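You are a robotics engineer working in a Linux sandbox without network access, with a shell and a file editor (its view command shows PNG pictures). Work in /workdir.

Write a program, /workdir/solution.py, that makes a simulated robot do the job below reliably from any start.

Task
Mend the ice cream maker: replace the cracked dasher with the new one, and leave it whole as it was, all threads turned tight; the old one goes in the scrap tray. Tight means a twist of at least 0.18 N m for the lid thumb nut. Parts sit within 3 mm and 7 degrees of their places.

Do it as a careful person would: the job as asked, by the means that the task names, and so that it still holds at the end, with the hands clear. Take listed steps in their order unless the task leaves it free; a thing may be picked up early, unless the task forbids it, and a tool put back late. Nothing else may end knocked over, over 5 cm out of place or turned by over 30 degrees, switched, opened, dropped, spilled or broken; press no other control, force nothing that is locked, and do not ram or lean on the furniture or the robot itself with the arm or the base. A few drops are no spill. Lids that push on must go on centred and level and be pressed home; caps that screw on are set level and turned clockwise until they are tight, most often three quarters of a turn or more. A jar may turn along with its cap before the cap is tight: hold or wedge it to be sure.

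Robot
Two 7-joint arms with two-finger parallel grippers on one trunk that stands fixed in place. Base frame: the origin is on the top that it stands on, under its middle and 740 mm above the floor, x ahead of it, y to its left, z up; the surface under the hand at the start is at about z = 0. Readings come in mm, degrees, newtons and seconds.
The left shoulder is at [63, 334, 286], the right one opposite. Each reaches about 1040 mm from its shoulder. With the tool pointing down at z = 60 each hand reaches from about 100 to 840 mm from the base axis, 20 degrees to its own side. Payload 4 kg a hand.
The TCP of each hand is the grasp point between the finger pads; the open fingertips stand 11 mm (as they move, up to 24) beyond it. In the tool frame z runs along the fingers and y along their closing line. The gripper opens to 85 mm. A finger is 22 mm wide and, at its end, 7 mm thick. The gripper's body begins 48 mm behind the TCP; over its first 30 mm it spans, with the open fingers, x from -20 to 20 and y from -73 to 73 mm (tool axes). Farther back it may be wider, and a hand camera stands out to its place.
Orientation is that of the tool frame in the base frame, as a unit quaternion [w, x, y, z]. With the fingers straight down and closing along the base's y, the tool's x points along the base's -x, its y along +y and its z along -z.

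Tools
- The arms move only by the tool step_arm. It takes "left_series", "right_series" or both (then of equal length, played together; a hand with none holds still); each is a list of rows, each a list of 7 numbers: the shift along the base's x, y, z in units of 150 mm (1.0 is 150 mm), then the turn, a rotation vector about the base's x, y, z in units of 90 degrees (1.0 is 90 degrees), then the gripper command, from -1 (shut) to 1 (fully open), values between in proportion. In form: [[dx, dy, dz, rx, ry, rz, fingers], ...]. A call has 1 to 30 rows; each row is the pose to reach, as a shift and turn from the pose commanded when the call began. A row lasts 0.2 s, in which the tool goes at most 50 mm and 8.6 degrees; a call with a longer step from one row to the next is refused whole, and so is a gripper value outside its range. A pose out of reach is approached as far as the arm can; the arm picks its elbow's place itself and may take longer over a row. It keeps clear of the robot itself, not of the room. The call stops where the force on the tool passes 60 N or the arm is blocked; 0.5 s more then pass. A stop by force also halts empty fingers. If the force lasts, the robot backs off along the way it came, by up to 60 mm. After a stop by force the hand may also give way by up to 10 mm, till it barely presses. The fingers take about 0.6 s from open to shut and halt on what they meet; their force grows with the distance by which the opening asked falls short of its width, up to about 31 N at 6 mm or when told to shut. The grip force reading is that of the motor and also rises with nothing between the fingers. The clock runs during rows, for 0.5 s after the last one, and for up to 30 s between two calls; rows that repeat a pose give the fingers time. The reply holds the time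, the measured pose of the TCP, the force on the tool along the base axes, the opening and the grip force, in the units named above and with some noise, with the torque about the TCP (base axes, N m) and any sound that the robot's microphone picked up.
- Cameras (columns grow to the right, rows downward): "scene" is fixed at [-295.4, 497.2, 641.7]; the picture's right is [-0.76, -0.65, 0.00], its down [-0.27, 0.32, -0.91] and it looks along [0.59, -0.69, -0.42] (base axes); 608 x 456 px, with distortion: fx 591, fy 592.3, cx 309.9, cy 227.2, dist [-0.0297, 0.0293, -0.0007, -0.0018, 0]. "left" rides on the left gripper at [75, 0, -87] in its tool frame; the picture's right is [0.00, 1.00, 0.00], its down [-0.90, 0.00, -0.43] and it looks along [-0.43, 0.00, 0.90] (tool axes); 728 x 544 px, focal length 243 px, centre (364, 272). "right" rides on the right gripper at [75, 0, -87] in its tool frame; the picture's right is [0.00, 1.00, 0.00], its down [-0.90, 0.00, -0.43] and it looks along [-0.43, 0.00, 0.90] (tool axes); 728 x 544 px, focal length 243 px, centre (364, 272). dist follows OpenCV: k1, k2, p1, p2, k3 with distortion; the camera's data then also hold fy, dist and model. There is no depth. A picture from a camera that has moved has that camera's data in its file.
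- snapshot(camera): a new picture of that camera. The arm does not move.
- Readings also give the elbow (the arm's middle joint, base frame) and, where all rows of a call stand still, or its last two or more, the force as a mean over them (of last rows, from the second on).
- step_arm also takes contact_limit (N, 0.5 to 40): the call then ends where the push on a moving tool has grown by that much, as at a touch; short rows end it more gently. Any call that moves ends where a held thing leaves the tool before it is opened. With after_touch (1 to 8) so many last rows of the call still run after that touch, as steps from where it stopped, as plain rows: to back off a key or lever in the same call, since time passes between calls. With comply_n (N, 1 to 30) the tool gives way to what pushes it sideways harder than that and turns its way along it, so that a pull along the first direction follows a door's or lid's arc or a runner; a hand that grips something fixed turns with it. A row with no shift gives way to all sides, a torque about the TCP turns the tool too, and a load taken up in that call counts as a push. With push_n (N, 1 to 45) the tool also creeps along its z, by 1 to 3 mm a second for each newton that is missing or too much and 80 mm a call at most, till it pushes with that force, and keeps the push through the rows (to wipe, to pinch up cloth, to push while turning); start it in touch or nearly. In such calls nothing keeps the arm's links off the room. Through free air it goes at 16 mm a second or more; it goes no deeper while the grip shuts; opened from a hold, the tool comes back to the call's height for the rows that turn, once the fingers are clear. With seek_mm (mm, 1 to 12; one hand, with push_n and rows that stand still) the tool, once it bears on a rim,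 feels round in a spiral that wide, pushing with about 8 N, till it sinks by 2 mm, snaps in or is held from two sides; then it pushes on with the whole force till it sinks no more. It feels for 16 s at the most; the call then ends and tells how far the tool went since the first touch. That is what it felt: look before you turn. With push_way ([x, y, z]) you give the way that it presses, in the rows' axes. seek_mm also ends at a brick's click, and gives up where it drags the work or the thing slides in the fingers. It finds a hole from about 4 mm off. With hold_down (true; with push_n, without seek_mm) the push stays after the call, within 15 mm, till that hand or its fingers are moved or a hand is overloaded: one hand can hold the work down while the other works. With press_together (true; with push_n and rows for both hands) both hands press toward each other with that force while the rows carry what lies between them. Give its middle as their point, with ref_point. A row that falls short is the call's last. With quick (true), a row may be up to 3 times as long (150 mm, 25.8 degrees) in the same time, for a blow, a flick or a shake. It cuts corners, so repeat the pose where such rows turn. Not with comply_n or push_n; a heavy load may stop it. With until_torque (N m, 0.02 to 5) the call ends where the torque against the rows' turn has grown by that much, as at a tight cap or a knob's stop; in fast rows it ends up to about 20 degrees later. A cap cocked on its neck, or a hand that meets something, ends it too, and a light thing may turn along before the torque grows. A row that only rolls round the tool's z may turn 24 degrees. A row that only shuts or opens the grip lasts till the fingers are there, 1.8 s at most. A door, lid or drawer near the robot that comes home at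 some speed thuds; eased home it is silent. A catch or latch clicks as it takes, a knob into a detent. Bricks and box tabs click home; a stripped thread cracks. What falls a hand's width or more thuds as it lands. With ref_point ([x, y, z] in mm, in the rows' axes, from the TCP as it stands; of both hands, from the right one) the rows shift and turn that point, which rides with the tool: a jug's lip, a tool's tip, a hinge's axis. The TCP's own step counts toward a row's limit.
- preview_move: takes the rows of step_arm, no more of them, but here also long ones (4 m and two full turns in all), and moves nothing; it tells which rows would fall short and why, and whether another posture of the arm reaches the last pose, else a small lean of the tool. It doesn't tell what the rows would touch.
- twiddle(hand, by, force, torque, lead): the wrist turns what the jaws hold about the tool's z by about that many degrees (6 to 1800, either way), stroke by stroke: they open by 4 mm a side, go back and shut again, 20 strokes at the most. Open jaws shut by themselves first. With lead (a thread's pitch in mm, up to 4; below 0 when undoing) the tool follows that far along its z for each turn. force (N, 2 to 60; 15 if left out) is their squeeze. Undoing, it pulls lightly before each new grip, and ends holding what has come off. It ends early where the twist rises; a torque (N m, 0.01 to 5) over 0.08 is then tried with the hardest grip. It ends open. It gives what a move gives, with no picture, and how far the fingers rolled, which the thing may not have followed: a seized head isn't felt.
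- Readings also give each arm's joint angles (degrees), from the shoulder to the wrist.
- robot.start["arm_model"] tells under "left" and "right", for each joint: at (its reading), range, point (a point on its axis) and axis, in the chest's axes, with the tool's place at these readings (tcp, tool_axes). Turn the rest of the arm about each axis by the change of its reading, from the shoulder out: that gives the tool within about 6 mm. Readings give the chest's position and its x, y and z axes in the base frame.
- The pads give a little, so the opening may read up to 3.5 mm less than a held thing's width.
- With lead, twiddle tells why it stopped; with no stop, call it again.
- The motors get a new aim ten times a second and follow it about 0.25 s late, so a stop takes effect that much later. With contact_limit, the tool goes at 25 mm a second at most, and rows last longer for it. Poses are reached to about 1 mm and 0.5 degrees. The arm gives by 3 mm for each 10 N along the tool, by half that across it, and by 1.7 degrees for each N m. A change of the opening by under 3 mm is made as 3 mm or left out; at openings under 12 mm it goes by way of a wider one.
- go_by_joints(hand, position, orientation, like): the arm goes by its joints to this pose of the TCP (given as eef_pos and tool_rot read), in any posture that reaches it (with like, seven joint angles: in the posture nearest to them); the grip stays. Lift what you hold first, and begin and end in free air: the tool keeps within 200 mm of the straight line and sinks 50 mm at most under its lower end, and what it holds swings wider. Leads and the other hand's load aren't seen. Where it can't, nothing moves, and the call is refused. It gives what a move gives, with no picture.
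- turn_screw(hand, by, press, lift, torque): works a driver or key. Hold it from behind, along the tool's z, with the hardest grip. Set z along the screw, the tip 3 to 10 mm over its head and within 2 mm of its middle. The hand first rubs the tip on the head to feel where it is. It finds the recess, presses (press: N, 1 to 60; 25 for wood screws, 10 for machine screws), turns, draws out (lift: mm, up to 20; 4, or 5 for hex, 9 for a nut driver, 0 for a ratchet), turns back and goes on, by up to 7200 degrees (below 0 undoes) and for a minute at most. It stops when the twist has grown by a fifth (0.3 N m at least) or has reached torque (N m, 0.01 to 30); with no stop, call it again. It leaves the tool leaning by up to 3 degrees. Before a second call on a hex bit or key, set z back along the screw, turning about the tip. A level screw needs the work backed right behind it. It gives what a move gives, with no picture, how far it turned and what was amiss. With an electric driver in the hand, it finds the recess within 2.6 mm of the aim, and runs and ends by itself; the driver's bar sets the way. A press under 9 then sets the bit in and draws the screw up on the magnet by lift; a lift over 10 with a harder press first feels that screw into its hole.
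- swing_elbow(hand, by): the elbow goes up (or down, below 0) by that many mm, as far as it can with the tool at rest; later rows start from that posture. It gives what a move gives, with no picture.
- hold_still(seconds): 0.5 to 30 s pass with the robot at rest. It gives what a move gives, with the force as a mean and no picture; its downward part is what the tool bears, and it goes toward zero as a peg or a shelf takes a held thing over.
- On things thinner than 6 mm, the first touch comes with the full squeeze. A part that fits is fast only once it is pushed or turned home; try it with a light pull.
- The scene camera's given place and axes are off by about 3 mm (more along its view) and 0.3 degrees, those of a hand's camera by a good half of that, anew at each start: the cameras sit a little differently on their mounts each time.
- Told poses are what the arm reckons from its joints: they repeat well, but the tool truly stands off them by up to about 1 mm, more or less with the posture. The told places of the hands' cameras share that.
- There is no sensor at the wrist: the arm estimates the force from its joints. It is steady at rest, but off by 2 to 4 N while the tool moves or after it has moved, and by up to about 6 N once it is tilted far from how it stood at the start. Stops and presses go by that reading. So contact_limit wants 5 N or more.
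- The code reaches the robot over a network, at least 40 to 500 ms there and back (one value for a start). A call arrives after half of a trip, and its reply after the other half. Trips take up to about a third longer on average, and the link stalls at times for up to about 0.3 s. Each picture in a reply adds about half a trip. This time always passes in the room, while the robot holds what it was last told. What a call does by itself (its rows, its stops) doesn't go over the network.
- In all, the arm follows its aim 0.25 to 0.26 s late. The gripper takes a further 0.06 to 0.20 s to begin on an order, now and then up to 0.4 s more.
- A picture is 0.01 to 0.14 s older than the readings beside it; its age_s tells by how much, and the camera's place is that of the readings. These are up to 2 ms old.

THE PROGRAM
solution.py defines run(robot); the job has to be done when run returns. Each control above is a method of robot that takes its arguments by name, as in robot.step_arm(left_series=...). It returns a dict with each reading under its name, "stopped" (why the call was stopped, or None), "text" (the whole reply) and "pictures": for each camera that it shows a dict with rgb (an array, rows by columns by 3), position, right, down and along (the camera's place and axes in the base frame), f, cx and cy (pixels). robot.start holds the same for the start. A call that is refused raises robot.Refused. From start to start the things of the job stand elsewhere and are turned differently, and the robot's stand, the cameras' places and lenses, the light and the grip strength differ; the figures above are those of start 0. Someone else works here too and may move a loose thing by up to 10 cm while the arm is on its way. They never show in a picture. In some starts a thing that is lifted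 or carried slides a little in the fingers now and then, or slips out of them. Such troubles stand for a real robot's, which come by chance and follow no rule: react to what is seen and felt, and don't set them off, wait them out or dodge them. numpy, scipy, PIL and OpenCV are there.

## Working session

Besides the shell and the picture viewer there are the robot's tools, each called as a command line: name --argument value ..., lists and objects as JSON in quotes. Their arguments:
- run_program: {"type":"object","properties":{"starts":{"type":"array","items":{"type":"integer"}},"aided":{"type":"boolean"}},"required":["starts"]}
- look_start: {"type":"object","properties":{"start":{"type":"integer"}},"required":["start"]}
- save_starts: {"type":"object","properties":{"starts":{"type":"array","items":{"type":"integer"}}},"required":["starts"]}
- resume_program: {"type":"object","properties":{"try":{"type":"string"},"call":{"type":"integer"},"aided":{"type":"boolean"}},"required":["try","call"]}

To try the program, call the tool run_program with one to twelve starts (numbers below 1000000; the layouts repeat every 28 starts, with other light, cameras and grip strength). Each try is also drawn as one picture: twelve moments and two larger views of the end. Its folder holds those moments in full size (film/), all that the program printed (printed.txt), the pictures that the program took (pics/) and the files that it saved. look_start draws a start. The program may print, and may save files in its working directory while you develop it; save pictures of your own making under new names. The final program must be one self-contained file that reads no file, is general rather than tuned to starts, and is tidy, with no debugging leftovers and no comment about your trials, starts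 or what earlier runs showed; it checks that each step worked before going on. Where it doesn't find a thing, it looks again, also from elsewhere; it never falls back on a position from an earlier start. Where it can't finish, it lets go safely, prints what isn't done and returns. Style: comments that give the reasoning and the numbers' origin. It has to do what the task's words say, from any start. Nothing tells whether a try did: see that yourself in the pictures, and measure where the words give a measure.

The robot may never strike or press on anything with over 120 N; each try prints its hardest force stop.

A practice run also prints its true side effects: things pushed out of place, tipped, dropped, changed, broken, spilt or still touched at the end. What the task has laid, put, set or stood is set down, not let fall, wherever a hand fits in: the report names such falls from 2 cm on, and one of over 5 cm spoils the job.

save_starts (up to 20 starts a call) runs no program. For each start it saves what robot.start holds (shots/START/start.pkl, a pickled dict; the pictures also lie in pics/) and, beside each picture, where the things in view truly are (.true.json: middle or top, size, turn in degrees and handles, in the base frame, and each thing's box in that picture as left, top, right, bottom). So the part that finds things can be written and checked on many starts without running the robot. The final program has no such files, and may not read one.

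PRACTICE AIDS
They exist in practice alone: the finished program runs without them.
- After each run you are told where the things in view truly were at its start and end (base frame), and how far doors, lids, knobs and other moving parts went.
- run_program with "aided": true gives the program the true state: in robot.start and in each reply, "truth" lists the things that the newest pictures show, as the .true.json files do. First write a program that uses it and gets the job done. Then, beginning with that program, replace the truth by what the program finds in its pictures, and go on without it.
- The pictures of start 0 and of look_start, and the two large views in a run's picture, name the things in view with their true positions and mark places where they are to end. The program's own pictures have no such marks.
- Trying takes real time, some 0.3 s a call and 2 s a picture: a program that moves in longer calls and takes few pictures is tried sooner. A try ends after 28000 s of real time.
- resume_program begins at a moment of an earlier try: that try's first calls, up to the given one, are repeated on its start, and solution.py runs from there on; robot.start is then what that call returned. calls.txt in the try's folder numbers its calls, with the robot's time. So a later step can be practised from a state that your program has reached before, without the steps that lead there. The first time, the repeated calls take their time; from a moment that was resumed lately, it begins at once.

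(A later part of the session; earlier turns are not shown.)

```bash
cd /workdir/dev; cat src/40_plan.py src/50_job.py src/60_run.py
```

```text
# ------------------------------------------------------------------------------------- planning

# Balls (x, y, z, radius in the tool frame) round the half-open fingers, the gripper's body,
# the camera on its bracket and the wrist.
HAND_BALLS = np.array([(0, 34, 8, 16), (0, -34, 8, 16), (0, 46, -22, 20), (0, -46, -22, 20),
                       (0, 50, -60, 26), (0, -50, -60, 26), (0, 0, -85, 42), (0, 0, -130, 46),
                       (82, 0, -100, 32), (45, 0, -125, 26), (0, 0, -185, 72), (0, 0, -250, 52)], float)
LINK_RADIUS = 55.0
# The arms' columns, and the camera mast that leans back from between them.
TRUNK = Thing('trunk', [cylinder(PALE, 50, (0, 340), 60, y) for y in (330, -330)]
              + [cylinder(PLAIN, 65, (0, 130)), box(PLAIN, (-22, 22), (-22, 22), (0, 800), shift(15) @ turn(y=-12.5))],
              local=np.eye(4))
WRIST_FLIP = 50.0  # degrees; postures further apart than this are not joined by a straight move
HOVER = 60.0  # a hand this high over its work has it in the middle of its picture
PEEK = shift(x=-100)  # the lid hides the tub from the camera unless the hand stands back so far


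def insets(points, corners):
    """How far points lie within each side of a convex outline whose corners run anticlockwise."""
    sides = np.roll(corners, -1, axis=0) - corners
    inward = sides[:, ::-1] * [-1, 1] / norm(sides, axis=1)[:, None]
    return points[..., :2] @ inward.T - (corners * inward).sum(1)


class Planner:
    """Chooses hands, grasps, places and ways that are within reach and clear of everything."""

    def __init__(self, world, arms):
        self.world, self.arms, self.last = world, arms, None

    def other(self, arm):
        return self.arms[arm is self.arms[0]]

    @staticmethod
    def balls(arm, postures, part=None, held=None):
        """Centres (per posture) and radii of balls round an arm, its hand and the part it holds."""
        tools, joints = arm.forward(postures)
        links = [np.linspace(joints[:, a], joints[:, b], 7, axis=1)[:, first:] for a, b, first in ((1, 3, 3), (3, 5, 1))]
        centres = [apply(tools, HAND_BALLS[:, :3]), *links]
        radii = [HAND_BALLS[:, 3], np.full(10, LINK_RADIUS)]
        if part is not None:
            centres.append(apply(tools @ held, part.points))
            radii.append(np.full(len(part.points), 4.0))
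        return np.concatenate(centres, 1), np.concatenate(radii)

    def clearance(self, balls, ignore=()):
        """For each posture, the least distance of its balls from the things on the table."""
        centres, radii = balls
        things = [t for t in self.world.placed() if t not in ignore and not isinstance(t.on, Arm)]
        room = np.min([thing.distance(centres) for thing in things + [TRUNK]], axis=0) - radii
        return room.min(1)

    def room(self, balls, ignore=()):
        """Like clearance, with a wall along the table's long edge behind the leaflet."""
        room = self.clearance(balls, ignore)
        if self.world.leaflet.local is None:
            return room
        corners = self.world.table
        sides = np.roll(corners, -1, axis=0) - corners
        wall = np.argmax(-sides @ self.world.leaflet.pose[:2, 0])
        return np.minimum(room, (insets(balls[0], corners)[..., wall] - balls[1]).min(1))

    def rests(self, arm):
        """Where an idle arm may wait, and its balls there; further outward it leaves the other more room."""
        poses = np.array([shift(*arm.shoulder[:2]) @ turn(z=arm.sign * outward) @ shift(out, 0, 400) @ turn(z=180) @ DOWN
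                          for outward, out in ((0, 190), (0, 300), (35, 220), (60, 290), (85, 340))])
        centres, radii = self.balls(arm, arm.inverse(poses))
        room = self.room((centres, radii), self.world.parts)
        free = room >= min(40, room[:2].min())
        return poses[free], (centres[free], radii)

    @staticmethod
    def between(balls, others):
        """The gap between two arms, for each posture of the one and each of the other."""
        gaps = norm(balls[0][:, None, :, None] - others[0][:, None], axis=-1)
        return (gaps - balls[1][:, None] - others[1]).min((2, 3))

    def cost(self, arm, tools, lift, ignore, part=None, held=None):
        """How awkward it is to work at each tool pose and to come and go from `lift` above it."""
        high = arm.inverse(shift(z=lift) @ tools)
        low = arm.inverse(tools, high)
        cost = np.where(np.abs(high - low).max(1) < WRIST_FLIP, 0.0, np.inf)
        others = self.rests(self.other(arm))[1]
        for postures in (low, high):
            cost += arm.strain(postures) / 2
            fit = np.isfinite(cost)
            if fit.any():
                room = self.room(self.balls(arm, postures[fit], part, held), ignore)
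                gaps = self.between(self.balls(arm, postures[fit]), others)
                cost[fit] += np.where((room > 6) & (gaps.max(1) > 25),
                                      np.maximum(30 - room, 0) / 15 + (gaps < 60).sum(1) / 8, np.inf)
        return cost

    def goal(self, arm, part, held, base, places, costs):
        """The best of some places on a base (None: the table) for a part held so, and its cost."""
        tools = (places if base is None else base.pose @ places) @ inv(held)
        costs = costs + np.where(lean_of(tools) < 60, lean_of(tools) / 30, np.inf)
        likely = np.argsort(costs + arm.strain(arm.inverse(tools)))[:40]
        places, tools, costs = places[likely], tools[likely], costs[likely]
        ignore = [part] + (self.world.stack(base) if base else [])
        lift = part.lift if base is self.world.tub else HOVER
        costs = costs + self.cost(arm, tools, lift, ignore, part, held)
        if base is self.world.tub and part is self.world.lid:
            costs = costs + self.cost(arm, shift(z=lift) @ tools @ PEEK, 0, [part], part, held) / 4
        return places[costs.argmin()], costs.min()

    def carry(self, part, grips, base, places, costs):
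        """The hand and the grasp to take a part with, so that it can be put at one of the places."""
        lift = part.lift if part.on is self.world.tub else HOVER
        tools, choices = part.pose @ grips, []
        for arm in self.arms:
            taking = self.cost(arm, tools, lift, self.world.stack(part)) + lean_of(tools) / 25 + (arm is not self.last) / 2
            if part in self.world.nuts:
                taking += self.sweep(arm, part)[2]
            for grip, cost in zip(grips, taking):
                if np.isfinite(cost):
                    choices.append((cost + self.goal(arm, part, inv(grip), base, places, costs)[1], arm, grip))
        cost, arm, grip = min(choices, key=lambda choice: choice[0], default=(np.inf, None, None))
        if not np.isfinite(cost):
            raise Trouble(f'neither hand can take the {part.name} and bring it to its place')
        return arm, grip

    def sweep(self, arm, nut):
        """The widest range of the hand's yaw that is free over a nut's stud, and its cost."""
        tool = shift(*(self.world.tub.pose @ nut.seat @ nut.grasps[0])[:3, 3])
        heading = -arm.sign * arm.inverse((tool @ DOWN)[None])[0, 0]
        yaws = heading + np.arange(-160, 161, 10)  # the last joint is at 0 with the camera outward
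        tools = np.array([tool @ turn(z=yaw + 180) @ DOWN for yaw in yaws])
        costs = self.cost(arm, tools, nut.lift, self.world.stack(self.world.tub) + [nut])
        edges = np.flatnonzero(np.diff(np.r_[0, np.isfinite(costs), 0])).reshape(-1, 2)
        first, end = max(edges, key=lambda edge: edge[1] - edge[0], default=(0, 0))
        if end - first < 7:
            return 0.0, 0.0, np.inf
        return yaws[first], yaws[end - 1], costs[first:end].min() + 33 / (end - first)

    def spots(self, part):
        """Free places on the table for a part, and their costs."""
        grid = np.array(list(product(range(160, 760, 30), range(-690, 691, 30), [0])), float)
        yaws = range(0, 360, 45)
        places = np.array([shift(*point) for point in grid])[:, None] @ np.array([turn(z=yaw) for yaw in yaws])
        places = places.reshape(-1, 4, 4)
        outline = apply(places, part.points[ConvexHull(part.points[:, :2]).vertices])
        inside = insets(outline, self.world.table).min((1, 2)) > 50
        places, outline = places[inside], outline[inside]
        outline = np.concatenate([outline, (outline + places[:, None, :3, 3]) / 2], axis=1)
        room = self.clearance((outline, 0.0), [part])
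        way = norm(places[:, :2, 3] - self.world.tub.pose[:2, 3], axis=1)
        costs = np.where(room > 20, np.maximum(70 - room, 0) / 25 + way / 250, np.inf)
        best = np.argsort(costs)[:600]
        return places[best], costs[best]

    def route(self, arm, target):
        """The way to a pose in free air: how far to rise straight, then the postures to pass."""
        other = self.other(arm)
        others = self.balls(other, other.joints[None])
        load = (arm.load, arm.load.local) if arm.load else ()
        rises = (40, 80, 130, 190, 260)
        upright, end = arm.inverse(arm.pose[None], arm.joints)[0], arm.inverse(target[None])[0]
        starts, lower = [(0, arm.joints)], upright
        for rise in rises:
            higher = arm.inverse((shift(z=rise) @ arm.pose)[None], lower)
            if np.isinf(arm.strain(higher)[0]) or np.abs(higher - lower).max() > WRIST_FLIP:
                break
            lower = higher[0]
            starts.append((rise, lower))
        # Detours: high in front of the arm, above the target, or with the shoulder raised.
        middles = arm.inverse(np.array([shift(*arm.shoulder[:2]) @ shift(out, 0, z) @ DOWN
                                        for out, z in ((400, 340), (500, 380), (330, 460))]))
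        middles[:, [0, 6]] = (upright + end)[[0, 6]] / 2
        raised = -np.eye(7)[1]
        middles = [(300, posture) for posture in (*middles, arm.joints + 20 * raised)]
        ends = [(rise + 20, arm.inverse((shift(z=rise) @ target)[None], end)[0]) for rise in rises]
        ends += [(100 + 8 * angle, end + angle * raised) for angle in (12, 24, 36)]
        ends = [stop for stop in ends if np.isfinite(arm.strain(stop[1][None])[0])]
        ways = [[stop for stop in (*way, (0, end)) if stop] for way in product(starts, [None] + middles, [None] + ends)]

        @cache
        def room(first, last):
            balls = self.balls(arm, np.linspace(first, last, 30), *load)
            return min(self.room(balls).min(), (balls[0][..., 2] - balls[1]).min(), self.between(balls, others).min())

        here, there = (room(tuple(posture), tuple(posture)) for posture in (arm.joints, end))
        given = min(here, there)  # no way is wider than its own ends
        best, most = None, -np.inf
        for way in sorted(ways, key=lambda way: sum(stop[0] for stop in way)):
            found = min(room(tuple(a[1]), tuple(b[1])) for a, b in zip(way, way[1:]))
            if found > most + 3:
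                best, most = way, found
            if most > min(25, given - 4):
                break
        if there < 0 or most < min(5, given - 4):
            raise Trouble(f'the {arm.side} arm has no free way')
        return best[0][0], [posture for _, posture in best]

    def travel(self, arm, target):
        if apart(arm.pose, target, 25, 12):
            rise, postures = self.route(arm, target)
            if rise:
                arm.step((0, 0, rise))
            poses = [*arm.forward(np.array(postures))[0][1:-1], target]
            for first, last, pose in zip(postures, postures[1:], poses):
                arm.swing(first, last, pose)
        elif apart(arm.pose, target, 3, 1.5):
            arm.move(target)

    def go(self, arm, target):
        """Bring a hand to a pose in free air, with the other arm out of its way."""
        other, self.last = self.other(arm), arm
        load = (arm.load, arm.load.local) if arm.load else ()
        poses = np.array([shift(z=rise) @ pose for pose in (arm.pose, target) for rise in (-60, 0, 100)])
        rests, others = self.rests(other)
        gaps = self.between(self.balls(arm, arm.inverse(poses), *load), others).min(0)
        good = rests[gaps >= min(60, gaps.max())]
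        if all(apart(other.pose, pose, 20, 20) for pose in good):
            self.travel(other, good[0])
        self.travel(arm, target)


# ------------------------------------------------------------------------------------------ job

PITCH = 1.0  # mm a turn: the studs are M6
THREAD = 1080.0  # degrees from a nut's first bite to its seat
TIGHT = 0.3  # N m: well over the 0.18 asked for, and under the 0.45 at which the tub turns along


class Job:
    def __init__(self, robot):
        self.robot, self.world = robot, World()
        self.arms = [Arm(robot, 'left'), Arm(robot, 'right')]
        self.planner, self.eyes = Planner(self.world, self.arms), Eyes(robot, self.world, self.arms)

    # ---- looking

    def survey(self):
        """Look over the table from one place after another until every thing is found."""
        views = self.eyes.start_views()
        self.world.table = table_outline(views)
        for arm in self.arms:  # up and back from the leaflet's top, whose place is not known yet
            if arm.pose[2, 3] < 360:
                arm.step((*(arm.shoulder[:2] - arm.pose[:2, 3]) / 6, 370 - arm.pose[2, 3]))
        for arm in sorted(self.arms, key=lambda arm: arm.sign * arm.pose[1, 3]):
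            self.planner.travel(arm, shift(340, arm.sign * 200, 390) @ turn(z=180) @ DOWN)
            views.append(self.eyes.look(arm))
        self.world.table = table_outline([view for view in views if view])
        for thing in self.world.bases:
            if not self.eyes.find(thing, views):
                raise Trouble(f'the {thing.name} is not to be seen')

    def confirm(self, view, thing):
        """Take a thing's exact place from a picture; if it is not where it was, the plan is void."""
        before = thing.pose
        if not self.eyes.follow(thing, view):
            raise Trouble(f'the {thing.name} is not where it was')
        if apart(before, thing.pose, 15, 10):
            raise Trouble(f'the {thing.name} has moved')

    # ---- taking and putting

    def approach(self, arm, part, grip):
        """Look at a part from just above it and bring the open fingers round it."""
        self.planner.go(arm, shift(z=min(HOVER, part.lift)) @ part.pose @ grip)
        if arm.opening < OPEN:
            arm.jaws(OPEN)
        self.confirm(self.eyes.look(arm), part.root)
        tool = part.pose @ grip
        arm.opening = part.width + 24
        arm.move(shift(z=45) @ tool)
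        if arm.feel(tool[2, 3]) > 3:
            raise Trouble(f'the fingers met something on their way to the {part.name}')

    def lift(self, arm, part):
        height = arm.pose[2, 3] + (part.lift if part.on is self.world.tub else HOVER)
        clear = arm.pose[2, 3] + (part.entry if part.on is self.world.tub else 15)
        if part.on is not None and arm.feel(clear) > 3:
            arm.jaws(part.width + 24)
            raise Trouble(f'the {part.name} does not come free')
        part.rest(arm, arm.pose @ self.held)
        arm.load = part
        arm.step((0, 0, height - arm.pose[2, 3]))

    def take(self, part, base, places, costs):
        """Get a part into the hand that can best bring it to one of the places."""
        if isinstance(part.on, Arm):
            return part.on
        arm, grip = self.planner.carry(part, part.grasps, base, places, costs)
        self.approach(arm, part, grip)
        if part in self.world.nuts and part.on is self.world.tub:
            self.unscrew(arm, part)
            self.held = inv(grip)
        else:
            arm.grip(part)
            self.held = inv(arm.pose) @ part.pose
        self.lift(arm, part)
        return arm

    def bring(self, arm, part, base, places, costs):
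        """Carry a part to over its place and look at both; gives the place as it is seen now."""
        place, cost = self.planner.goal(arm, part, part.local, base, places, costs)
        if not np.isfinite(cost):
            raise Trouble(f'the {part.name} cannot be brought to its place as it is held')
        pose = place if base is None else base.pose @ place
        hover = shift(z=part.lift if base is self.world.tub else HOVER) @ pose @ inv(part.local)
        self.planner.go(arm, hover @ PEEK if base is self.world.tub and part is self.world.lid else hover)
        view = self.eyes.look(arm)
        self.eyes.follow(part, view)
        if base is None:
            return place
        self.confirm(view, base)
        return base.pose @ place

    def release(self, arm, part, base, pose):
        arm.load = None
        part.rest(base, pose)
        arm.jaws(part.width + 24)
        arm.step((0, 0, HOVER), mm=20)

    def set_down(self, part, base, places, costs):
        """Put a part on the table or in the tray, letting go only once it is felt to rest there."""
        arm = self.take(part, base, places, costs)
        pose = self.bring(arm, part, base, places, costs)
        tool = pose @ inv(part.local)
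        arm.move(shift(z=40) @ tool)
        # A dasher that lies tips in the fingers under 3 N, too little to feel: it is taken by height.
        beyond = 8 if base is None else 2
        if arm.feel(tool[2, 3] + 6) > 3 or abs(arm.feel(tool[2, 3], 2, beyond)) > 6:
            raise Trouble(f'the {part.name} did not come to rest at the height expected')
        self.release(arm, part, base, pose)

    def insert(self, part, places, proud=0.0):
        """Lower a part onto the machine until it is no more than `proud` short of its seat."""
        tub, costs = self.world.tub, np.zeros(len(places))
        arm = self.take(part, tub, places, costs)
        pose = self.bring(arm, part, tub, places, costs)
        arm.move(shift(z=part.lift) @ pose @ inv(part.local))
        height = part.entry
        for nudge in part.nudges:
            tool = pose @ nudge @ inv(part.local)
            arm.move(shift(z=height + 5) @ tool)
            height = proud + arm.feel(tool[2, 3] + proud, 2 if height < 30 else 3, beyond=5)
            if height < proud + 3:
                return arm, pose
            arm.step((0, 0, 4))
        raise Trouble(f'the {part.name} stops {height:.0f} mm above its seat')

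    # ---- threads

    def wind(self, arm, nut, angle):
        """Turn a nut by an angle (positive undoes it) in strokes as long as the room allows.

        The fingers are round the nut at the start, open or shut, and hold it at the end.
        """
        low, high, cost = self.planner.sweep(arm, nut)
        if not np.isfinite(cost):
            raise Trouble(f'there is no room to turn the {nut.name}')
        way, left = np.sign(angle), abs(angle)
        middle = (low + high) / 2
        yaw = middle + (yaw_of(arm.pose) - middle + 180) % 360 - 180
        while left > 0:
            room = high - yaw if way > 0 else yaw - low
            wanted = min(left, high - low)
            if room < (min(wanted, 60) if arm.opening == 0 else wanted):
                arm.jaws(nut.width + 12)
                arm.roll(way * (room - wanted))
                yaw, room = yaw + way * (room - wanted), wanted
            if arm.opening > 0:
                arm.grip(nut)
            stroke = way * min(left, room)
            arm.roll(stroke, stroke / 360 * PITCH)
            yaw, left = yaw + stroke, left - abs(stroke)

    def holds(self, arm):
        """Try a gripped nut with a light pull: on its thread it resists with the tub's weight."""
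        arm.step(hold=2)
        slack = arm.force[2]
        arm.step((0, 0, 3), hold=3)
        pull = slack - arm.force[2]
        arm.step((0, 0, -3))
        return pull > 3

    def unscrew(self, arm, nut):
        self.wind(arm, nut, THREAD - 200)
        self.holds(arm)
        self.wind(arm, nut, 320)
        for _ in range(8):
            if not self.holds(arm):
                return
            self.wind(arm, nut, 180)
        raise Trouble(f'the {nut.name} does not come off')

    def screw_on(self, nut):
        if nut.on is not self.world.tub:
            places = np.array([nut.seat @ turn(z=yaw) for yaw in range(0, 360, 20)])
            arm, pose = self.insert(nut, places, proud=THREAD / 360 * PITCH)
            arm.load = None
            nut.rest(self.world.tub, pose)
            self.wind(arm, nut, -(THREAD - 90))
        for _ in range(3):
            reply = arm.call(self.robot.twiddle, hand=arm.side, by=300, lead=PITCH, torque=TIGHT, force=30)
            arm.opening = nut.width + 12
            if 'rose' in reply['text']:
                break
        else:
            raise Trouble(f'the {nut.name} does not get tight')
        self.release(arm, nut, self.world.tub, nut.pose)

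    # ---- the steps

    def park(self, part):
        self.set_down(part, None, *self.planner.spots(part))

    def scrap(self, part):
        # Lying along the tray with its foot on the floor (4 mm up), the shaft rising by 9 degrees:
        # that keeps the fingertips off the floor and leaves the dasher 1 cm to sink.
        places, costs = [], []
        for skew, end, face in product((0, -12, 12, -24, 24, -36, 36), (0, 180), (90, -90)):
            lying = shift(z=9) @ turn(z=end + skew) @ turn(y=81) @ turn(z=face)
            corners = apply(lying, part.corners)[:, :2]
            places.append(shift(*-(corners.min(0) + corners.max(0)) / 2) @ lying)
            costs.append(abs(skew) / 20)
        self.set_down(part, self.world.tray, np.array(places), np.array(costs))

    def fit(self, part):
        turns = (0,) if part is self.world.crank or part is self.world.lid else (0, 180)
        arm, pose = self.insert(part, np.array([part.seat @ turn(z=yaw) for yaw in turns]))
        self.release(arm, part, self.world.tub, pose)

    def steps(self):
        world = self.world
        return [*[(f'take off the {part.name}', self.park, part) for part in (world.crank, *world.nuts, world.lid)],
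                ('lay the cracked dasher in the scrap tray', self.scrap, world.old),
                ('put in the new dasher', self.fit, world.new),
                ('put on the lid', self.fit, world.lid),
                *[(f'screw the {nut.name} tight', self.screw_on, nut) for nut in world.nuts],
                ('put on the crank', self.fit, world.crank)]

    def back_off(self):
        """Raise the hands from their work, so that a step can start afresh."""
        for arm in self.arms:
            if arm.load is None and arm.opening == 0:
                arm.jaws(min(arm.gap + 24, OPEN))
            height = 310 if arm.load in (self.world.old, self.world.new) else 250
            if arm.pose[2, 3] < height - 5:
                arm.feel(height)

    def attempt(self, name, step, *arguments):
        for again in range(6):
            try:
                if again:
                    self.back_off()
                    self.recover()
                step(*arguments)
                return True
            except (Trouble, self.robot.Refused) as trouble:
                print(f'Trying to {name}: {trouble}.')
        return False

    def recover(self):
        if len(self.world.placed()) < len(self.world.bases + self.world.parts):
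            self.survey()
            raise SystemExit

    def run(self):
        steps = [('find the things', self.survey), *self.steps()]
        while steps and self.attempt(*steps[0]):
            steps.pop(0)
        self.attempt('withdraw the hands', self.back_off)
        if steps:
            print('Not done: ' + '; '.join(step[0] for step in steps) + '.')


def run(robot):
    Job(robot).run()
```

```bash
cd /workdir/dev; cat ds.py log.py aid.py; cat src_v1/30*.py
```

```text
"""offline data set of logged looks"""
import sys,pickle,glob,time,os
sys.path.insert(0,'/workdir/dev')
_src=''.join(open(f).read() for f in sorted(glob.glob('/workdir/dev/src/[0-9]*.py')))
_f='/tmp/ds_src%d.py'%os.getpid(); open(_f,'w').write(_src); exec(compile(_src,_f,'exec'))
np.set_printoptions(suppress=True,precision=2,linewidth=220)
NAMES = {'tub': 'ice cream tub', 'crank': 'ice cream crank', 'lid': 'ice cream lid', 'first thumb nut': 'lid thumb nut', 'second thumb nut': 'lid thumb nut','scrap tray': 'scrap', 'leaflet': 'ice cream leaflet'}
class A:
    def __init__(s,side): s.side=side; s.mount=CAMERA.copy()
def truth_of(thing,truth):
    c=[t for t in truth or [] if t['name']==NAMES.get(thing.name,thing.name)]
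    if thing.root.local is not None: c.sort(key=lambda t:norm(np.array(t.get('centre',t.get('top')))-middle(thing)))
    return c[0] if c else None
def middle(thing,pose=None): return apply(thing.pose if pose is None else pose,((thing.low+thing.high)/2)[None])[0]
def flat_pose(thing,t):
    P=shift(*t.get('centre',t.get('top')))@turn(z=t['yaw'])@shift(*-(thing.low+thing.high)/2); P[2,3]=0; return P
class Run:
    def __init__(s,d):
        s.d=d if d.startswith('/') else '/workdir/runs/'+d; s.name=s.d.split('/')[-1]
        s.looks=pickle.load(open(s.d+'/looks.pkl','rb')); s.start=pickle.load(open(s.d+'/start.pkl','rb'))
        class R: start=s.start
        s.arms={h:Arm(R,h) for h in('left','right')}
        for a in s.arms.values():
            a.mount=CAMERA.copy()
        t=s.start.get('truth'); s.t0=t['things'] if isinstance(t,dict) else t
        s.pose0={h:a.pose.copy() for h,a in s.arms.items()}
        if 'calibrate' in globals():
            for i in (0,1):
                w,v,a=s.get(i); calibrate(a,v)
    def start_views(s):
        V=[]
        for h,a in s.arms.items(): a.read(s.start); V.append(View(s.start['pictures'][h],a))
        return V
    def get(s,i):
        l=s.looks[i]; w=World(); w.table=l['table']
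        for h,a in s.arms.items(): a.pose,a.gap,a.joints,a.opening=l['arms'][h][:4]; a.load=None
        by={t.name:t for t in w.bases+w.parts}; by.update(s.arms)
        for t in w.bases+w.parts:
            on,t.local=l['state'][t.name]; t.on=by.get(on)
            if on in s.arms: s.arms[on].load=t
        for t in w.bases:
            for tr in [k['truth'] for k in s.looks[i::-1]]+[k['truth'] for k in s.looks[:2]]+[s.t0]:
                tt=truth_of(t,tr)
                if tt: t.local=flat_pose(t,tt); break
        a=s.arms[l['camera']]
        v=View(dict(l['picture'],rgb=cv2.imread(s.d+'/'+l['file'])[...,::-1]),a)
        return w,v,a
def runs(pat='01[5-9]*'):
    return [Run(d) for d in sorted(glob.glob('/workdir/runs/'+pat)) if os.path.exists(d+'/looks.pkl') and os.path.exists(d+'/start.pkl')]
def draw(view,items,k=3,margin=15,size=None):
    """items: (points, colour)"""
    U=np.vstack([view.project(p) for p,c in items]); U=np.clip(U,0,[727,543])
    lo=np.maximum(U.min(0)-margin,0).astype(int); hi=np.minimum(U.max(0)+margin,[728,544]).astype(int)
    if size: k=min(size/max(hi-lo),6)
    im=cv2.resize(view.rgb[lo[1]:hi[1],lo[0]:hi[0]].astype(np.uint8),None,fx=k,fy=k,interpolation=cv2.INTER_CUBIC)
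    for p,c in items:
        for u in (view.project(p)-lo+.5)*k-.5: cv2.circle(im,(int(u[0]*16),int(u[1]*16)),16,c,-1,cv2.LINE_AA,4)
    return im
def label(im,t):
    im=np.ascontiguousarray(im); cv2.putText(im,t,(2,11),0,.4,(0,0,0),3); cv2.putText(im,t,(2,11),0,.4,(255,255,0),1); return im
def paste(ims,out='/workdir/dev/m1.png',W=1600):
    from PIL import Image
    x=y=h=0; pos=[]
    for im in ims:
        if x+im.shape[1]>W and x>0: x=0;y+=h;h=0
        pos.append((x,y)); x+=im.shape[1]+4; h=max(h,im.shape[0]+4)
    M=Image.new('RGB',(max(p[0]+im.shape[1] for p,im in zip(pos,ims)),y+h))
    for p,im in zip(pos,ims): M.paste(Image.fromarray(im),p)
    M.save(out)


# ================= development only: logging =================
import pickle, time, sys
np.set_printoptions(suppress=True, precision=1, linewidth=250)
_LOG = open('log.txt', 'w'); _LOOKS = []; _S = {'clock': 0, 'n': 0, 'step': ''}
def log(*a): print(*a, file=_LOG, flush=True)
_call = Arm.call
def _where():
    f = sys._getframe(2); n = []
    while f and len(n) < 3:
        if f.f_code.co_name not in ('step', 'call', 'wrapped'): n.append(f.f_code.co_name)
        f = f.f_back
    return '<'.join(n)
def call(self, control, **a):
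    w = _where()
    def wrapped(**a):
        r = control(**a); self.read(r); _S['clock'] = r['clock']; _S['n'] += 1
        extra = [l[:110] for l in r['text'].split('\n') if not l.startswith(('left_', 'right_', 'chest', 'clock', 'left joints', 'right joints'))]
        extra = ['TOUCH' if 'changed by as much' in l else l for l in extra]
        e = Rotation.from_matrix((self.pose @ DOWN)[:3, :3]).as_euler('xyz', degrees=True)
        log('%3d %5.1f' % (_S['n'], r['clock']), self.side[0], w, self.pose[:3, 3], e, 'f', self.force, 'tz', r[self.side + '_torque'][2], 'gap', self.gap, 'q', self.joints.round().astype(int), *extra)
        return r
    return _call(self, wrapped, **a)
Arm.call = call
def _state(world):
    return {t.name: (None if t.on is None else getattr(t.on, 'name', None) or t.on.side, t.local) for t in world.bases + world.parts}
class _Spy:
    def __init__(s, robot): s._r = robot
    def __getattr__(s, n): return getattr(s._r, n)
    def snapshot(s, camera):
        r = s._r.snapshot(camera=camera); _S['n'] += 1; job = _S['job']
        t = r.get('truth'); _S['truth'] = t = t['things'] if isinstance(t, dict) else t
        p = r['pictures'][camera]; name = 'look%03d.png' % len(_LOOKS)
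        cv2.imwrite(name, np.ascontiguousarray(p['rgb'][..., ::-1]))
        _LOOKS.append(dict(file=name, camera=camera, picture={k: v for k, v in p.items() if k != 'rgb'}, truth=t, step=_S['step'], where=_where(), call=_S['n'],
                           state=_state(job.world), table=job.world.table, arms={a.side: (a.pose, a.gap, a.joints, a.opening) for a in job.arms}))
        pickle.dump(_LOOKS, open('looks.pkl', 'wb')); log('%3d LOOK' % _S['n'], name, camera, _where())
        return r
_attempt = Job.attempt
def attempt(self, name, step, *a):
    _S['step'] = name; log('====', name, 'call', _S['n'])
    def step2(*a):
        try: step(*a)
        except Trouble as t: log('!!!! TROUBLE', t); raise
    return _attempt(self, name, step2, *a)
Job.attempt = attempt
def run(robot):
    pickle.dump(dict(robot.start), open('start.pkl', 'wb'))
    job = _S['job'] = Job(_Spy(robot)); t0 = time.process_time()
    job.run(); log('cpu', time.process_time() - t0)


# ================= development only: truth in place of vision =================
_NAMES = {'tub': 'ice cream tub', 'crank': 'ice cream crank', 'lid': 'ice cream lid', 'first thumb nut': 'lid thumb nut', 'second thumb nut': 'lid thumb nut',
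          'dasher holder': 'new dasher', 'scrap tray': 'scrap', 'leaflet': 'ice cream leaflet'}
def true_pose(thing, truth):
    c = []
    for t in truth:
        if t['name'] == _NAMES.get(thing.name, thing.name):
            mid = (thing.low + thing.high) / 2
            P = shift(*t.get('centre', t.get('top'))) @ turn(z=t['yaw']) @ shift(*-mid)
            if not isinstance(thing.on, Arm): P[2, 3] = 0
            c.append((P, t.get('tilt', 0)))
    if thing.local is not None: c.sort(key=lambda P: np.linalg.norm((P[0] - thing.pose)[:3, 3]))
    return c[0] if c else (None, 0)
class Eyes(Eyes):
    def find(s, thing, views):
        t = s.robot.start['truth']; t = t['things'] if isinstance(t, dict) else t
        P = true_pose(thing, sum([l['truth'] for l in _LOOKS[::-1]], []) + t)[0]
        thing.local = P
        return P is not None
    def follow(s, thing, view):
        P, tilt = true_pose(thing, _S['truth'])
        if P is None: log('   not in truth', thing.name); return True
        if 'nut' in thing.name: P[:3, :3] = thing.pose[:3, :3]
        d = difference(thing.pose, P); log('   truth - believed', thing.name, *d, 'tilt', tilt)
        if np.linalg.norm(d[0]) > 3 and tilt < 30: print('   off', _S['step'], thing.name, *d, tilt)
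        if tilt < 30 and (not isinstance(thing.on, Arm) or apart(thing.pose, P, 1.5, 1.5)): thing.rest(thing.on, P)
        return True

def recover(self):
    if len(self.world.placed()) < len(self.world.bases + self.world.parts):
        arm = self.planner.last; p = arm.pose[:2, 3].copy(); arm.jaws(OPEN)
        for z, dy in ((330, 0), (260, 70)):
            h = np.degrees(np.arctan2(*(p - arm.shoulder[:2])[::-1]))
            self.planner.go(arm, shift(*p, z) @ turn(z=h + 180 + dy) @ DOWN); self.eyes.look(arm)
        print([(t['name'], t.get('centre'), t['yaw'], t.get('tilt')) for t in _S['truth']])
        raise SystemExit
Job.recover = recover

# --------------------------------------------------------------------------------------- vision

CAMERA = np.array([[0, -0.9027, -0.4303, 74.53], [1, 0, 0, 0.08], [0, -0.4303, 0.9027, -87.17], [0, 0, 0, 1]])


def ramp(values, low, high):
    return np.clip((values - low) / (high - low), 0, 1)


class View:
    def __init__(self, picture, arm):
        self.rgb, self.focal = picture['rgb'].astype(np.float32), picture['f']
        self.centre = np.array([picture['cx'], picture['cy']]) - 0.5
        self.arm, self.tool, self.gap = arm, arm.pose.copy(), arm.gap
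        self.camera = self.tool @ CAMERA

    def project(self, points):
        local = (points - self.camera[:3, 3]) @ self.camera[:3, :3]
        return local[..., :2] / np.maximum(local[..., 2:], 1) * self.focal + self.centre


def table_outline(views):
    grid = np.dstack([*np.mgrid[0:1100:10, -900:900:10], np.zeros((110, 180))])
    seen = np.zeros(grid.shape[:2], np.uint8)
    for view in views:
        r, g, b = np.moveaxis(np.log(cv2.GaussianBlur(view.rgb, (0, 0), 2) + 10), 2, 0)
        warm = (r - g > 0.1) & (g - b > 0.15)
        if warm.mean() < 0.05:
            continue
        wood = warm & (r - b > 0.7 * np.percentile((r - b)[warm], 90))
        flat = cv2.remap(wood.astype(np.uint8), view.project(grid).astype(np.float32), None, cv2.INTER_NEAREST)
        seen |= cv2.morphologyEx(flat, cv2.MORPH_OPEN, np.ones((6, 6)))
    feet = TRUNK.points[TRUNK.points[:, 2] < 10]
    points = np.vstack([grid[seen > 0], feet])[:, :2]
    return points[ConvexHull(points).vertices]


class Eyes:
    def __init__(self, robot, world, arms):
        self.robot, self.world, self.arms = robot, world, arms

    def start_views(self):
        return [View(self.robot.start['pictures'][arm.side], arm) for arm in self.arms]

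    def look(self, arm):
        return View(self.robot.snapshot(camera=arm.side)['pictures'][arm.side], arm)
```

View /workdir/dev/m1.png

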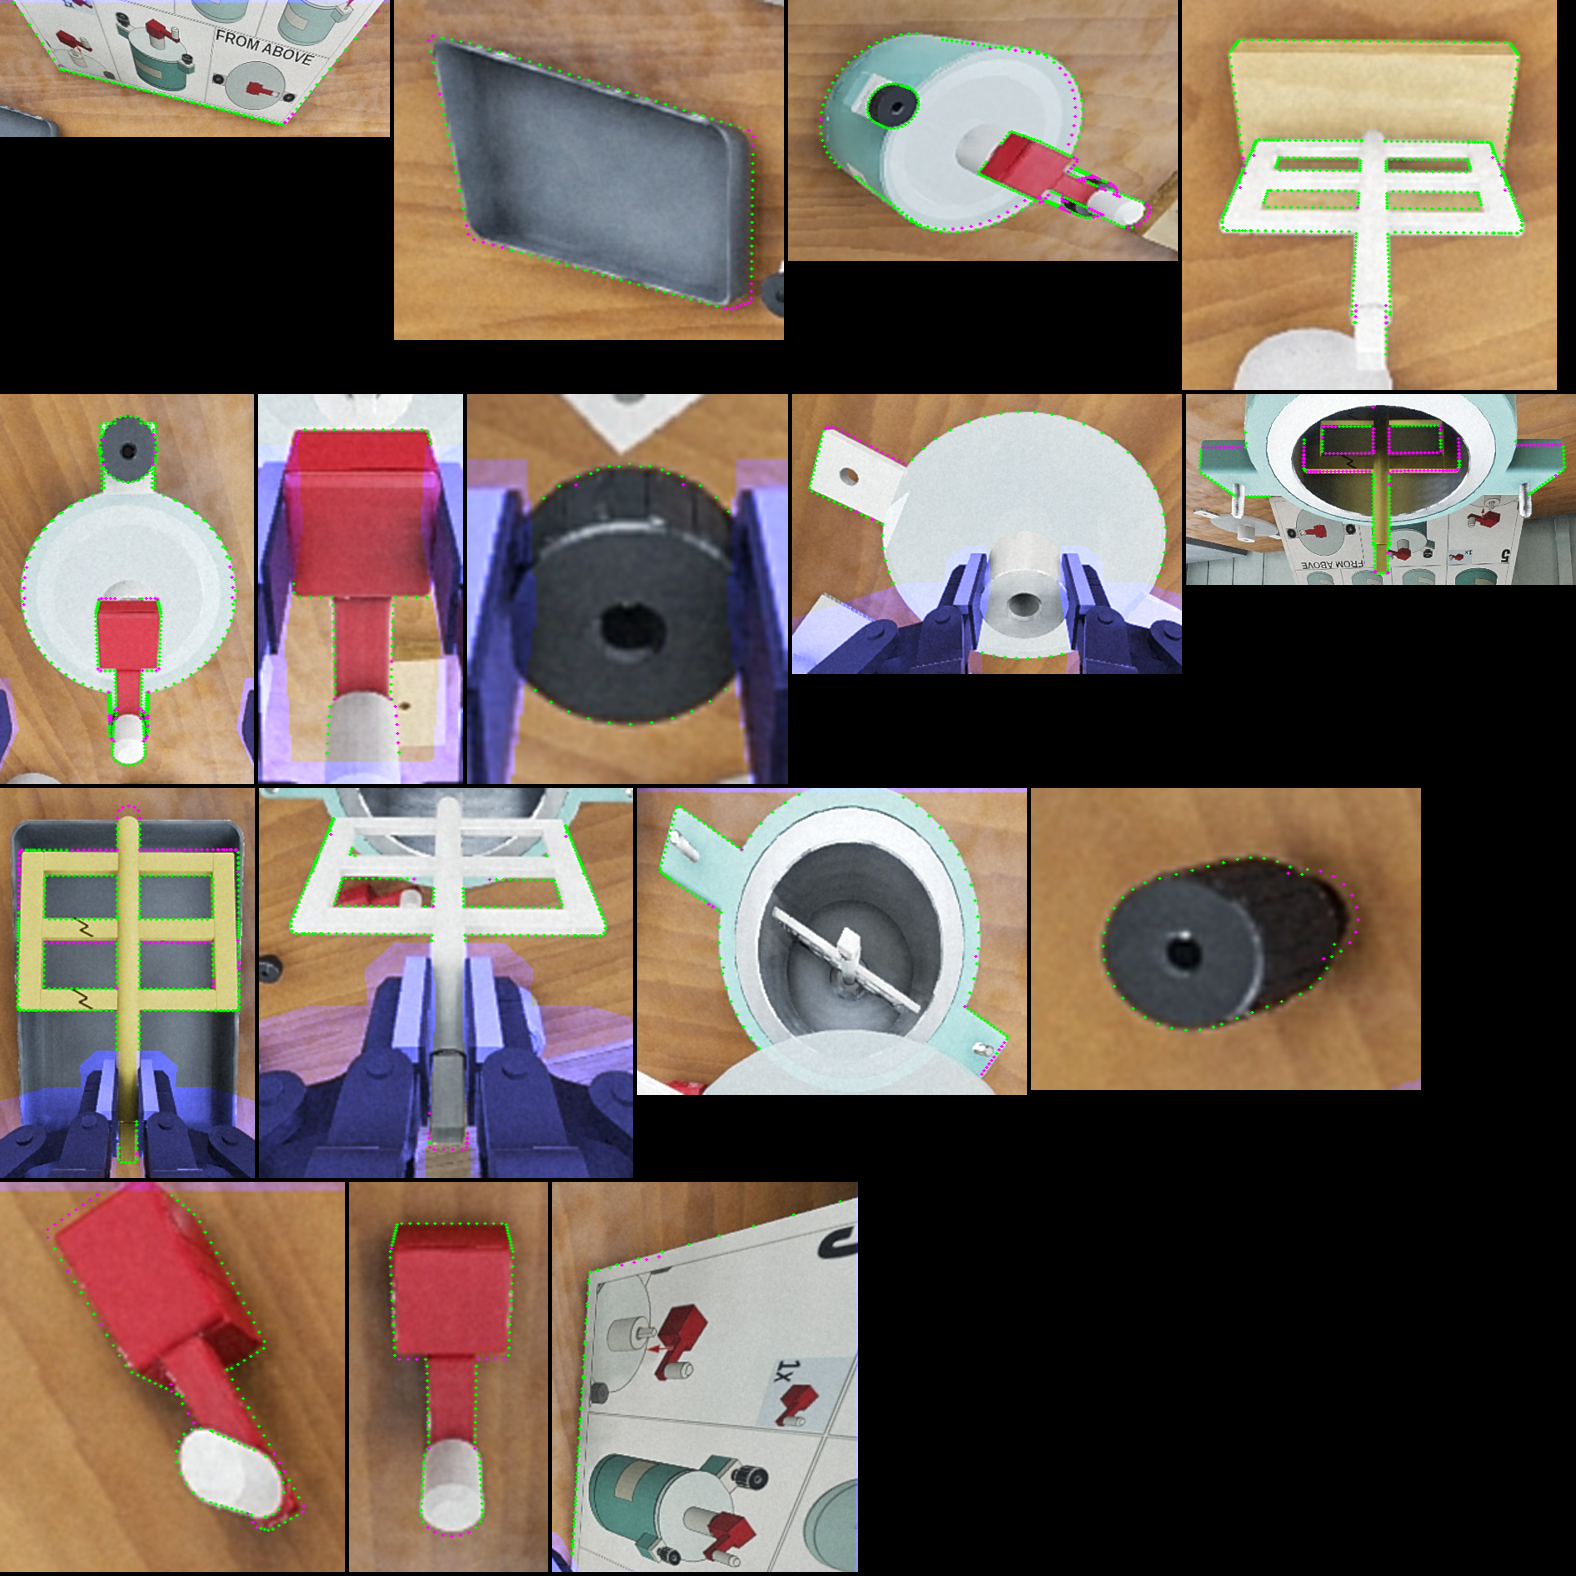

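```bash
cd /workdir/dev; cat geo.py; cat cal3.py; ls ../runs; cat fake.py fakeall.sh
```

```text
import sys; sys.path.insert(0,'dev')
from cal import *
from mont import mont
half=[([8,42.5,11],[-8,42.5,11]),([-11,42.5,8],[-11,42.5,-23]),([9.09,8.6,-48],[9.09,13.5,-48]),([19.5,27.71,-51.24],[19.5,21.29,-58.83])]
segs=[(np.array(p)*[1,s,1],np.array(q)*[1,s,1]) for s in(1,-1) for p,q in half]
def rz(a): return Rot.from_euler('z', a, degrees=True).as_matrix()
class V:
    def __init__(s,f,m,c,yaw):
        s.im=cv2.imread(f)[...,::-1]; j=json.load(open(f[:-3]+'json'))
        T=Rot.from_matrix(np.stack([j['right'],j['down'],j['along']],1)).as_matrix()@CR.T
        p=np.array(j['position'])+T@(m[:3]+[.67,0,0]); R=T@Rot.from_rotvec(m[3:],degrees=True).as_matrix()@CR
        s.p=rz(-yaw)@(p-c); s.R=rz(-yaw)@R
    def proj(s,P):
        c=(P-s.p)@s.R; return c[...,:2]/c[...,2:]*242.7+[363.5,271.5]
    def rect(s,plane,val,ur,vr,k=6,step=10):
        U,W=np.meshgrid(np.arange(ur[0],ur[1],1/k),np.arange(vr[1],vr[0],-1/k))
        P={'z':np.dstack([U,W,0*U+val]),'y':np.dstack([U,0*U+val,W]),'x':np.dstack([0*U+val,U,W])}[plane]
        o=cv2.remap(np.ascontiguousarray(s.im),s.proj(P).astype(np.float32),None,cv2.INTER_CUBIC)
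        g=o.copy()
        for u in range(-(-ur[0]//step)*step,ur[1],step):
            x=int((u-ur[0])*k); cv2.line(g,(x,0),(x,9999),(0,0,255),1); cv2.putText(o,str(u),(x+2,10),0,.35,(0,0,255));cv2.putText(g,str(u),(x+2,10),0,.35,(0,0,255))
        for v in range(-(-vr[0]//step)*step,vr[1],step):
            y=int((vr[1]-v)*k); cv2.line(g,(0,y),(9999,y),(0,0,255),1); cv2.putText(o,str(v),(0,y-2),0,.35,(0,0,255));cv2.putText(g,str(v),(0,y-2),0,.35,(0,0,255))
        return cv2.addWeighted(o,.7,g,.3,0)
def paste(ims,out,W=1700):
    from PIL import Image
    x=y=h=0; pos=[]
    for im in ims:
        if x+im.shape[1]>W and x>0: x=0;y+=h;h=0
        pos.append((x,y)); x+=im.shape[1]+4; h=max(h,im.shape[0]+4)
    M=Image.new('RGB',(max(p[0]+im.shape[1] for p,im in zip(pos,ims)),y+h))
    for p,im in zip(pos,ims): M.paste(Image.fromarray(im),p)
    M.save(out)
if __name__=='__main__':
    P='runs/007_start19/pics/%03d_right.png'; P4='runs/004_start19/pics/%03d_right.png'
    m=calib(cv2.imread(P%160)[...,::-1],segs)[0]; print(m)
    c=np.array([316.8,-167.4,0]); y=-60.6
    a=V(P%164,m,c,y); b=V(P%142,m,c,y); d=V(P%166,m,c,y)
    k=V(P%142,m,np.array([440.7,-320.3,0]),-60.8)
    k2=V(P4%22,m,np.array([440.7,-320.3,0]),-60.8)
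    n=V(P%157,m,np.array([450.6,-140.6,0]),17)
    paste([a.rect('z',115,(-110,110),(-40,75),4),b.rect('z',121,(60,110),(-25,75),4),b.rect('z',153,(-25,25),(-30,25),8,5),d.rect('y',0,(-60,105),(10,175),4),
      k.rect('y',7,(-25,70),(-5,55),6,5),k.rect('y',16,(-25,30),(-5,55),6,5),k2.rect('z',24,(-25,80),(-22,22),6,5),n.rect('y',0,(-20,20),(-15,35),8,5),d.rect('y',18,(60,110),(80,125),8,5)],'dev/m1.png')
import sys; sys.path.insert(0,'dev')
from cal import *
import re
for run in ('003_start0','007_start19'):
    rows=[]
    for l in open(f'runs/{run}/printed.txt'):
        if ' right t=' in l:
            g=lambda k: np.array(re.search(' '+k+r' \[([^\]]*)\]',l).group(1).split(),float)
            rows.append(np.r_[g('p'),g('e')])
    rows=np.array(rows)
    for f in sorted(glob.glob(f'runs/{run}/pics/*_right.json'))[-12:]:
        j=json.load(open(f)); T=np.stack([j['right'],j['down'],j['along']],1)@CR.T; p=np.array(j['position'])
        yaw=np.degrees(np.arctan2(-T[1,0],-T[0,0]))
        k=(np.linalg.norm(rows[:,:3]-(p-T@CP),axis=1)+abs(rows[:,5]-yaw)).argmin()
        print(f[-14:],round(yaw),T.T@(p-rows[k,:3]))
003_start0
004_start19
005_start19
006_start19
007_start19
008_start19
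009_start19
010_start19
011_start19
012_start19
013_start19
014_start0
014_start19
015_start28
016_start31
016_start35
017_start1
017_start10
017_start11
017_start22
017_start4
017_start7
018_start4
019_start11
019_start12
019_start13
019_start14
019_start15
019_start2
019_start3
019_start4
019_start5
019_start6
019_start8
019_start9
"""kinematic stand-in for the robot, to try the planner on all layouts"""
import sys,pickle,time,glob; sys.path.insert(0,'/workdir/dev')
from lay import truth
src=''.join(open(f).read() for f in sorted(glob.glob('/workdir/dev/src/[0-9]*.py')))
open('/tmp/fake_src.py','w').write(src); exec(compile(src,'/tmp/fake_src.py','exec'))
from kin import Kin
np.set_printoptions(suppress=True,precision=1,linewidth=200)
class Fake:
    class Refused(Exception): pass
    def __init__(s,n):
        s.start=pickle.load(open(f'/workdir/shots/{n}/start.pkl','rb')); s.K={h:Kin(s.start,h) for h in('left','right')}
        s.q={h:s.K[h].q0.copy() for h in s.K}; s.gap={h:85. for h in s.K}; s.t=0; s.warn=[]
    def reply(s,text='',stopped=None):
        r={'text':text,'stopped':stopped,'clock':s.t}
        for h in s.K:
            p,R,J,P=s.K[h].fk(s.q[h]); q=Rotation.from_matrix(R).as_quat()
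            r.update({h+'_eef_pos':p,h+'_tool_rot':[q[3],*q[:3]],h+'_joint angles':s.q[h].copy(),h+'_wrist_force':[0,0,0],h+'_torque':[0,0,0],h+'_finger_gap':s.gap[h]})
        return r
    def ik(s,h,p1,R1):
        for k in range(8):
            p,R,J,P=s.K[h].fk(s.q[h]); J[:3]/=1000; e=np.r_[(p1-p)/1000,Rotation.from_matrix(R1@R.T).as_rotvec()]
            if abs(e).max()<1e-4: break
            s.q[h]+=np.degrees(J.T@np.linalg.solve(J@J.T+1e-5*np.eye(6),e))*(.5 if k==0 else 1)
        r=s.K[h].rng; bad=(s.q[h]<r[:,0])|(s.q[h]>r[:,1])
        if bad.any() or abs(e).max()>2e-3:
            w=f'LIMIT {s.step} {h} j{np.flatnonzero(bad)+1}'
            if w not in s.warn: s.warn.append(w)
    def step_arm(s,left_series=None,right_series=None,**o):
        h='left' if left_series else 'right'; rows=np.array(left_series or right_series); assert len(rows)<=30,len(rows)
        p0,R0=s.K[h].fk(s.q[h])[:2]; arm=s.job.arms[h=='right']; stop=None
        for r in rows:
            d=r[:3]*150
            if arm.load is not None and 'contact_limit' in o:
                P=arm.load.pose; w=s.job.world; seat=w.tub.pose@arm.load.seat
                floor=seat[2,3]+3*(arm.load in w.nuts) if np.linalg.norm((P-seat)[:2,3])<20 else 9*(arm.load is w.old)
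                if P[2,3]+d[2]<floor: d[2]=floor-P[2,3]; stop='touch'
            s.ik(h,p0+d,Rotation.from_rotvec(r[3:6]*90,degrees=True).as_matrix()@R0); s.t+=.2
            if stop: break
        s.t+=.8; g=(rows[-1,6]+1)*42.5; s.gap[h]=g if g>1 else s.part.width
        return s.reply(stopped=stop)
    def go_by_joints(s,hand,position,orientation,like):
        s.t+=1+abs(s.q[hand]-like).max()/50; s.q[hand]=np.array(like); s.ik(hand,np.array(position),Rotation.from_quat([*orientation[1:],orientation[0]]).as_matrix()); return s.reply()
    def twiddle(s,hand,**k): s.t+=18; s.gap[hand]=40; return s.reply('rose')
class Eyes(Eyes):
    def follow(s,*a,**k): return True
    def look(s,*a): return None
    def find(s,thing,views,*a,**k):
        if thing in s.world.bases: thing.local=s.robot.lay[s.world.bases.index(thing)]
        return True
def layout(n,rng=None):
    T=truth(n); L=[]
    for k in('ice cream tub','new dasher','scrap','ice cream leaflet'):
        t=T[k][0]; L.append(shift(*t.get('centre',t.get('top'))[:2])@turn(z=t['yaw']))
    if rng is not None:
        W=World()
        while True:
            M=[shift(*rng.uniform(-40,40,2))@l@turn(z=rng.uniform(-20,20)) for l in L]
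            for b,m in zip(W.bases,M): b.local=m
            if min(a.distance(apply(b.pose,b.points)).min() for a in W.bases+[TRUNK] for b in W.bases if a is not b)>25: return M
    return L
def trial(n,rng=None):
    r=Fake(n); r.lay=layout(n,rng); j=r.job=Job(r); log=[]; t0=time.time()
    att=j.attempt
    def attempt(name,step,*a):
        r.step=name; r.part=a[0] if a else getattr(r,"part",None)
        try: step(*a); return True
        except Trouble as t: log.append(f'\n    FAIL {name}: {t} {[(l[:2,3].round(),round(yaw_of(l))) for l in r.lay]}'); return False
    j.attempt=attempt; car=j.planner.carry
    def carry(part,*a):
        arm,g=car(part,*a); log.append('%s%d'%(arm.side[0].upper(),round(np.degrees(np.arccos(-g[2,2]))))); return arm,g
    j.planner.carry=carry
    ro=j.planner.route
    def route(arm,target):
        try: return ro(arm,target)
        except Trouble:
            P=j.planner; o=P.other(arm); ob=P.balls(o,o.joints[None]); load=(arm.load,arm.load.local) if arm.load else ()
            for tag,q in(('from',arm.joints[None]),('to',arm.inverse(target[None]))):
                b=P.balls(arm,q,*load)
                log.append('\n      %s q%s p%s other %.0f (at %s) '%(tag,q[0].round(),arm.forward(q)[0][0,:3,3].round(),P.between(b,ob).min(),o.pose[:3,3].round())+'room %.0f'%P.room(b)[0]+str({t.name:(round((t.distance(b[0])-b[1]).min()),int((t.distance(b[0])-b[1]).argmin())) for t in j.world.placed()+[TRUNK] if t is not arm.load and (t.distance(b[0])-b[1]).min()<25}))
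            raise
    j.planner.route=route
    j.holds=lambda arm: 'screw' in r.step
    j.run(); print(n,'sim %d cpu %d'%(r.t,time.time()-t0),*log,r.warn,flush=True)
if __name__=='__main__':
    a=sys.argv[1:]; rng=None
    if a and a[0][0]=='r': rng=np.random.default_rng(int(a.pop(0)[1:]))
    for n in map(int,a) if a else range(28): trial(n,rng)
export OMP_NUM_THREADS=1; cd /workdir; (python3 dev/fake.py $1 $(seq 0 13) > /tmp/a.txt 2>&1 &  sleep 1; python3 dev/fake.py $1 $(seq 14 27) > /tmp/b.txt 2>&1; wait); cat /tmp/a.txt /tmp/b.txt | grep -v '^Not done' | cut -c1-220
```

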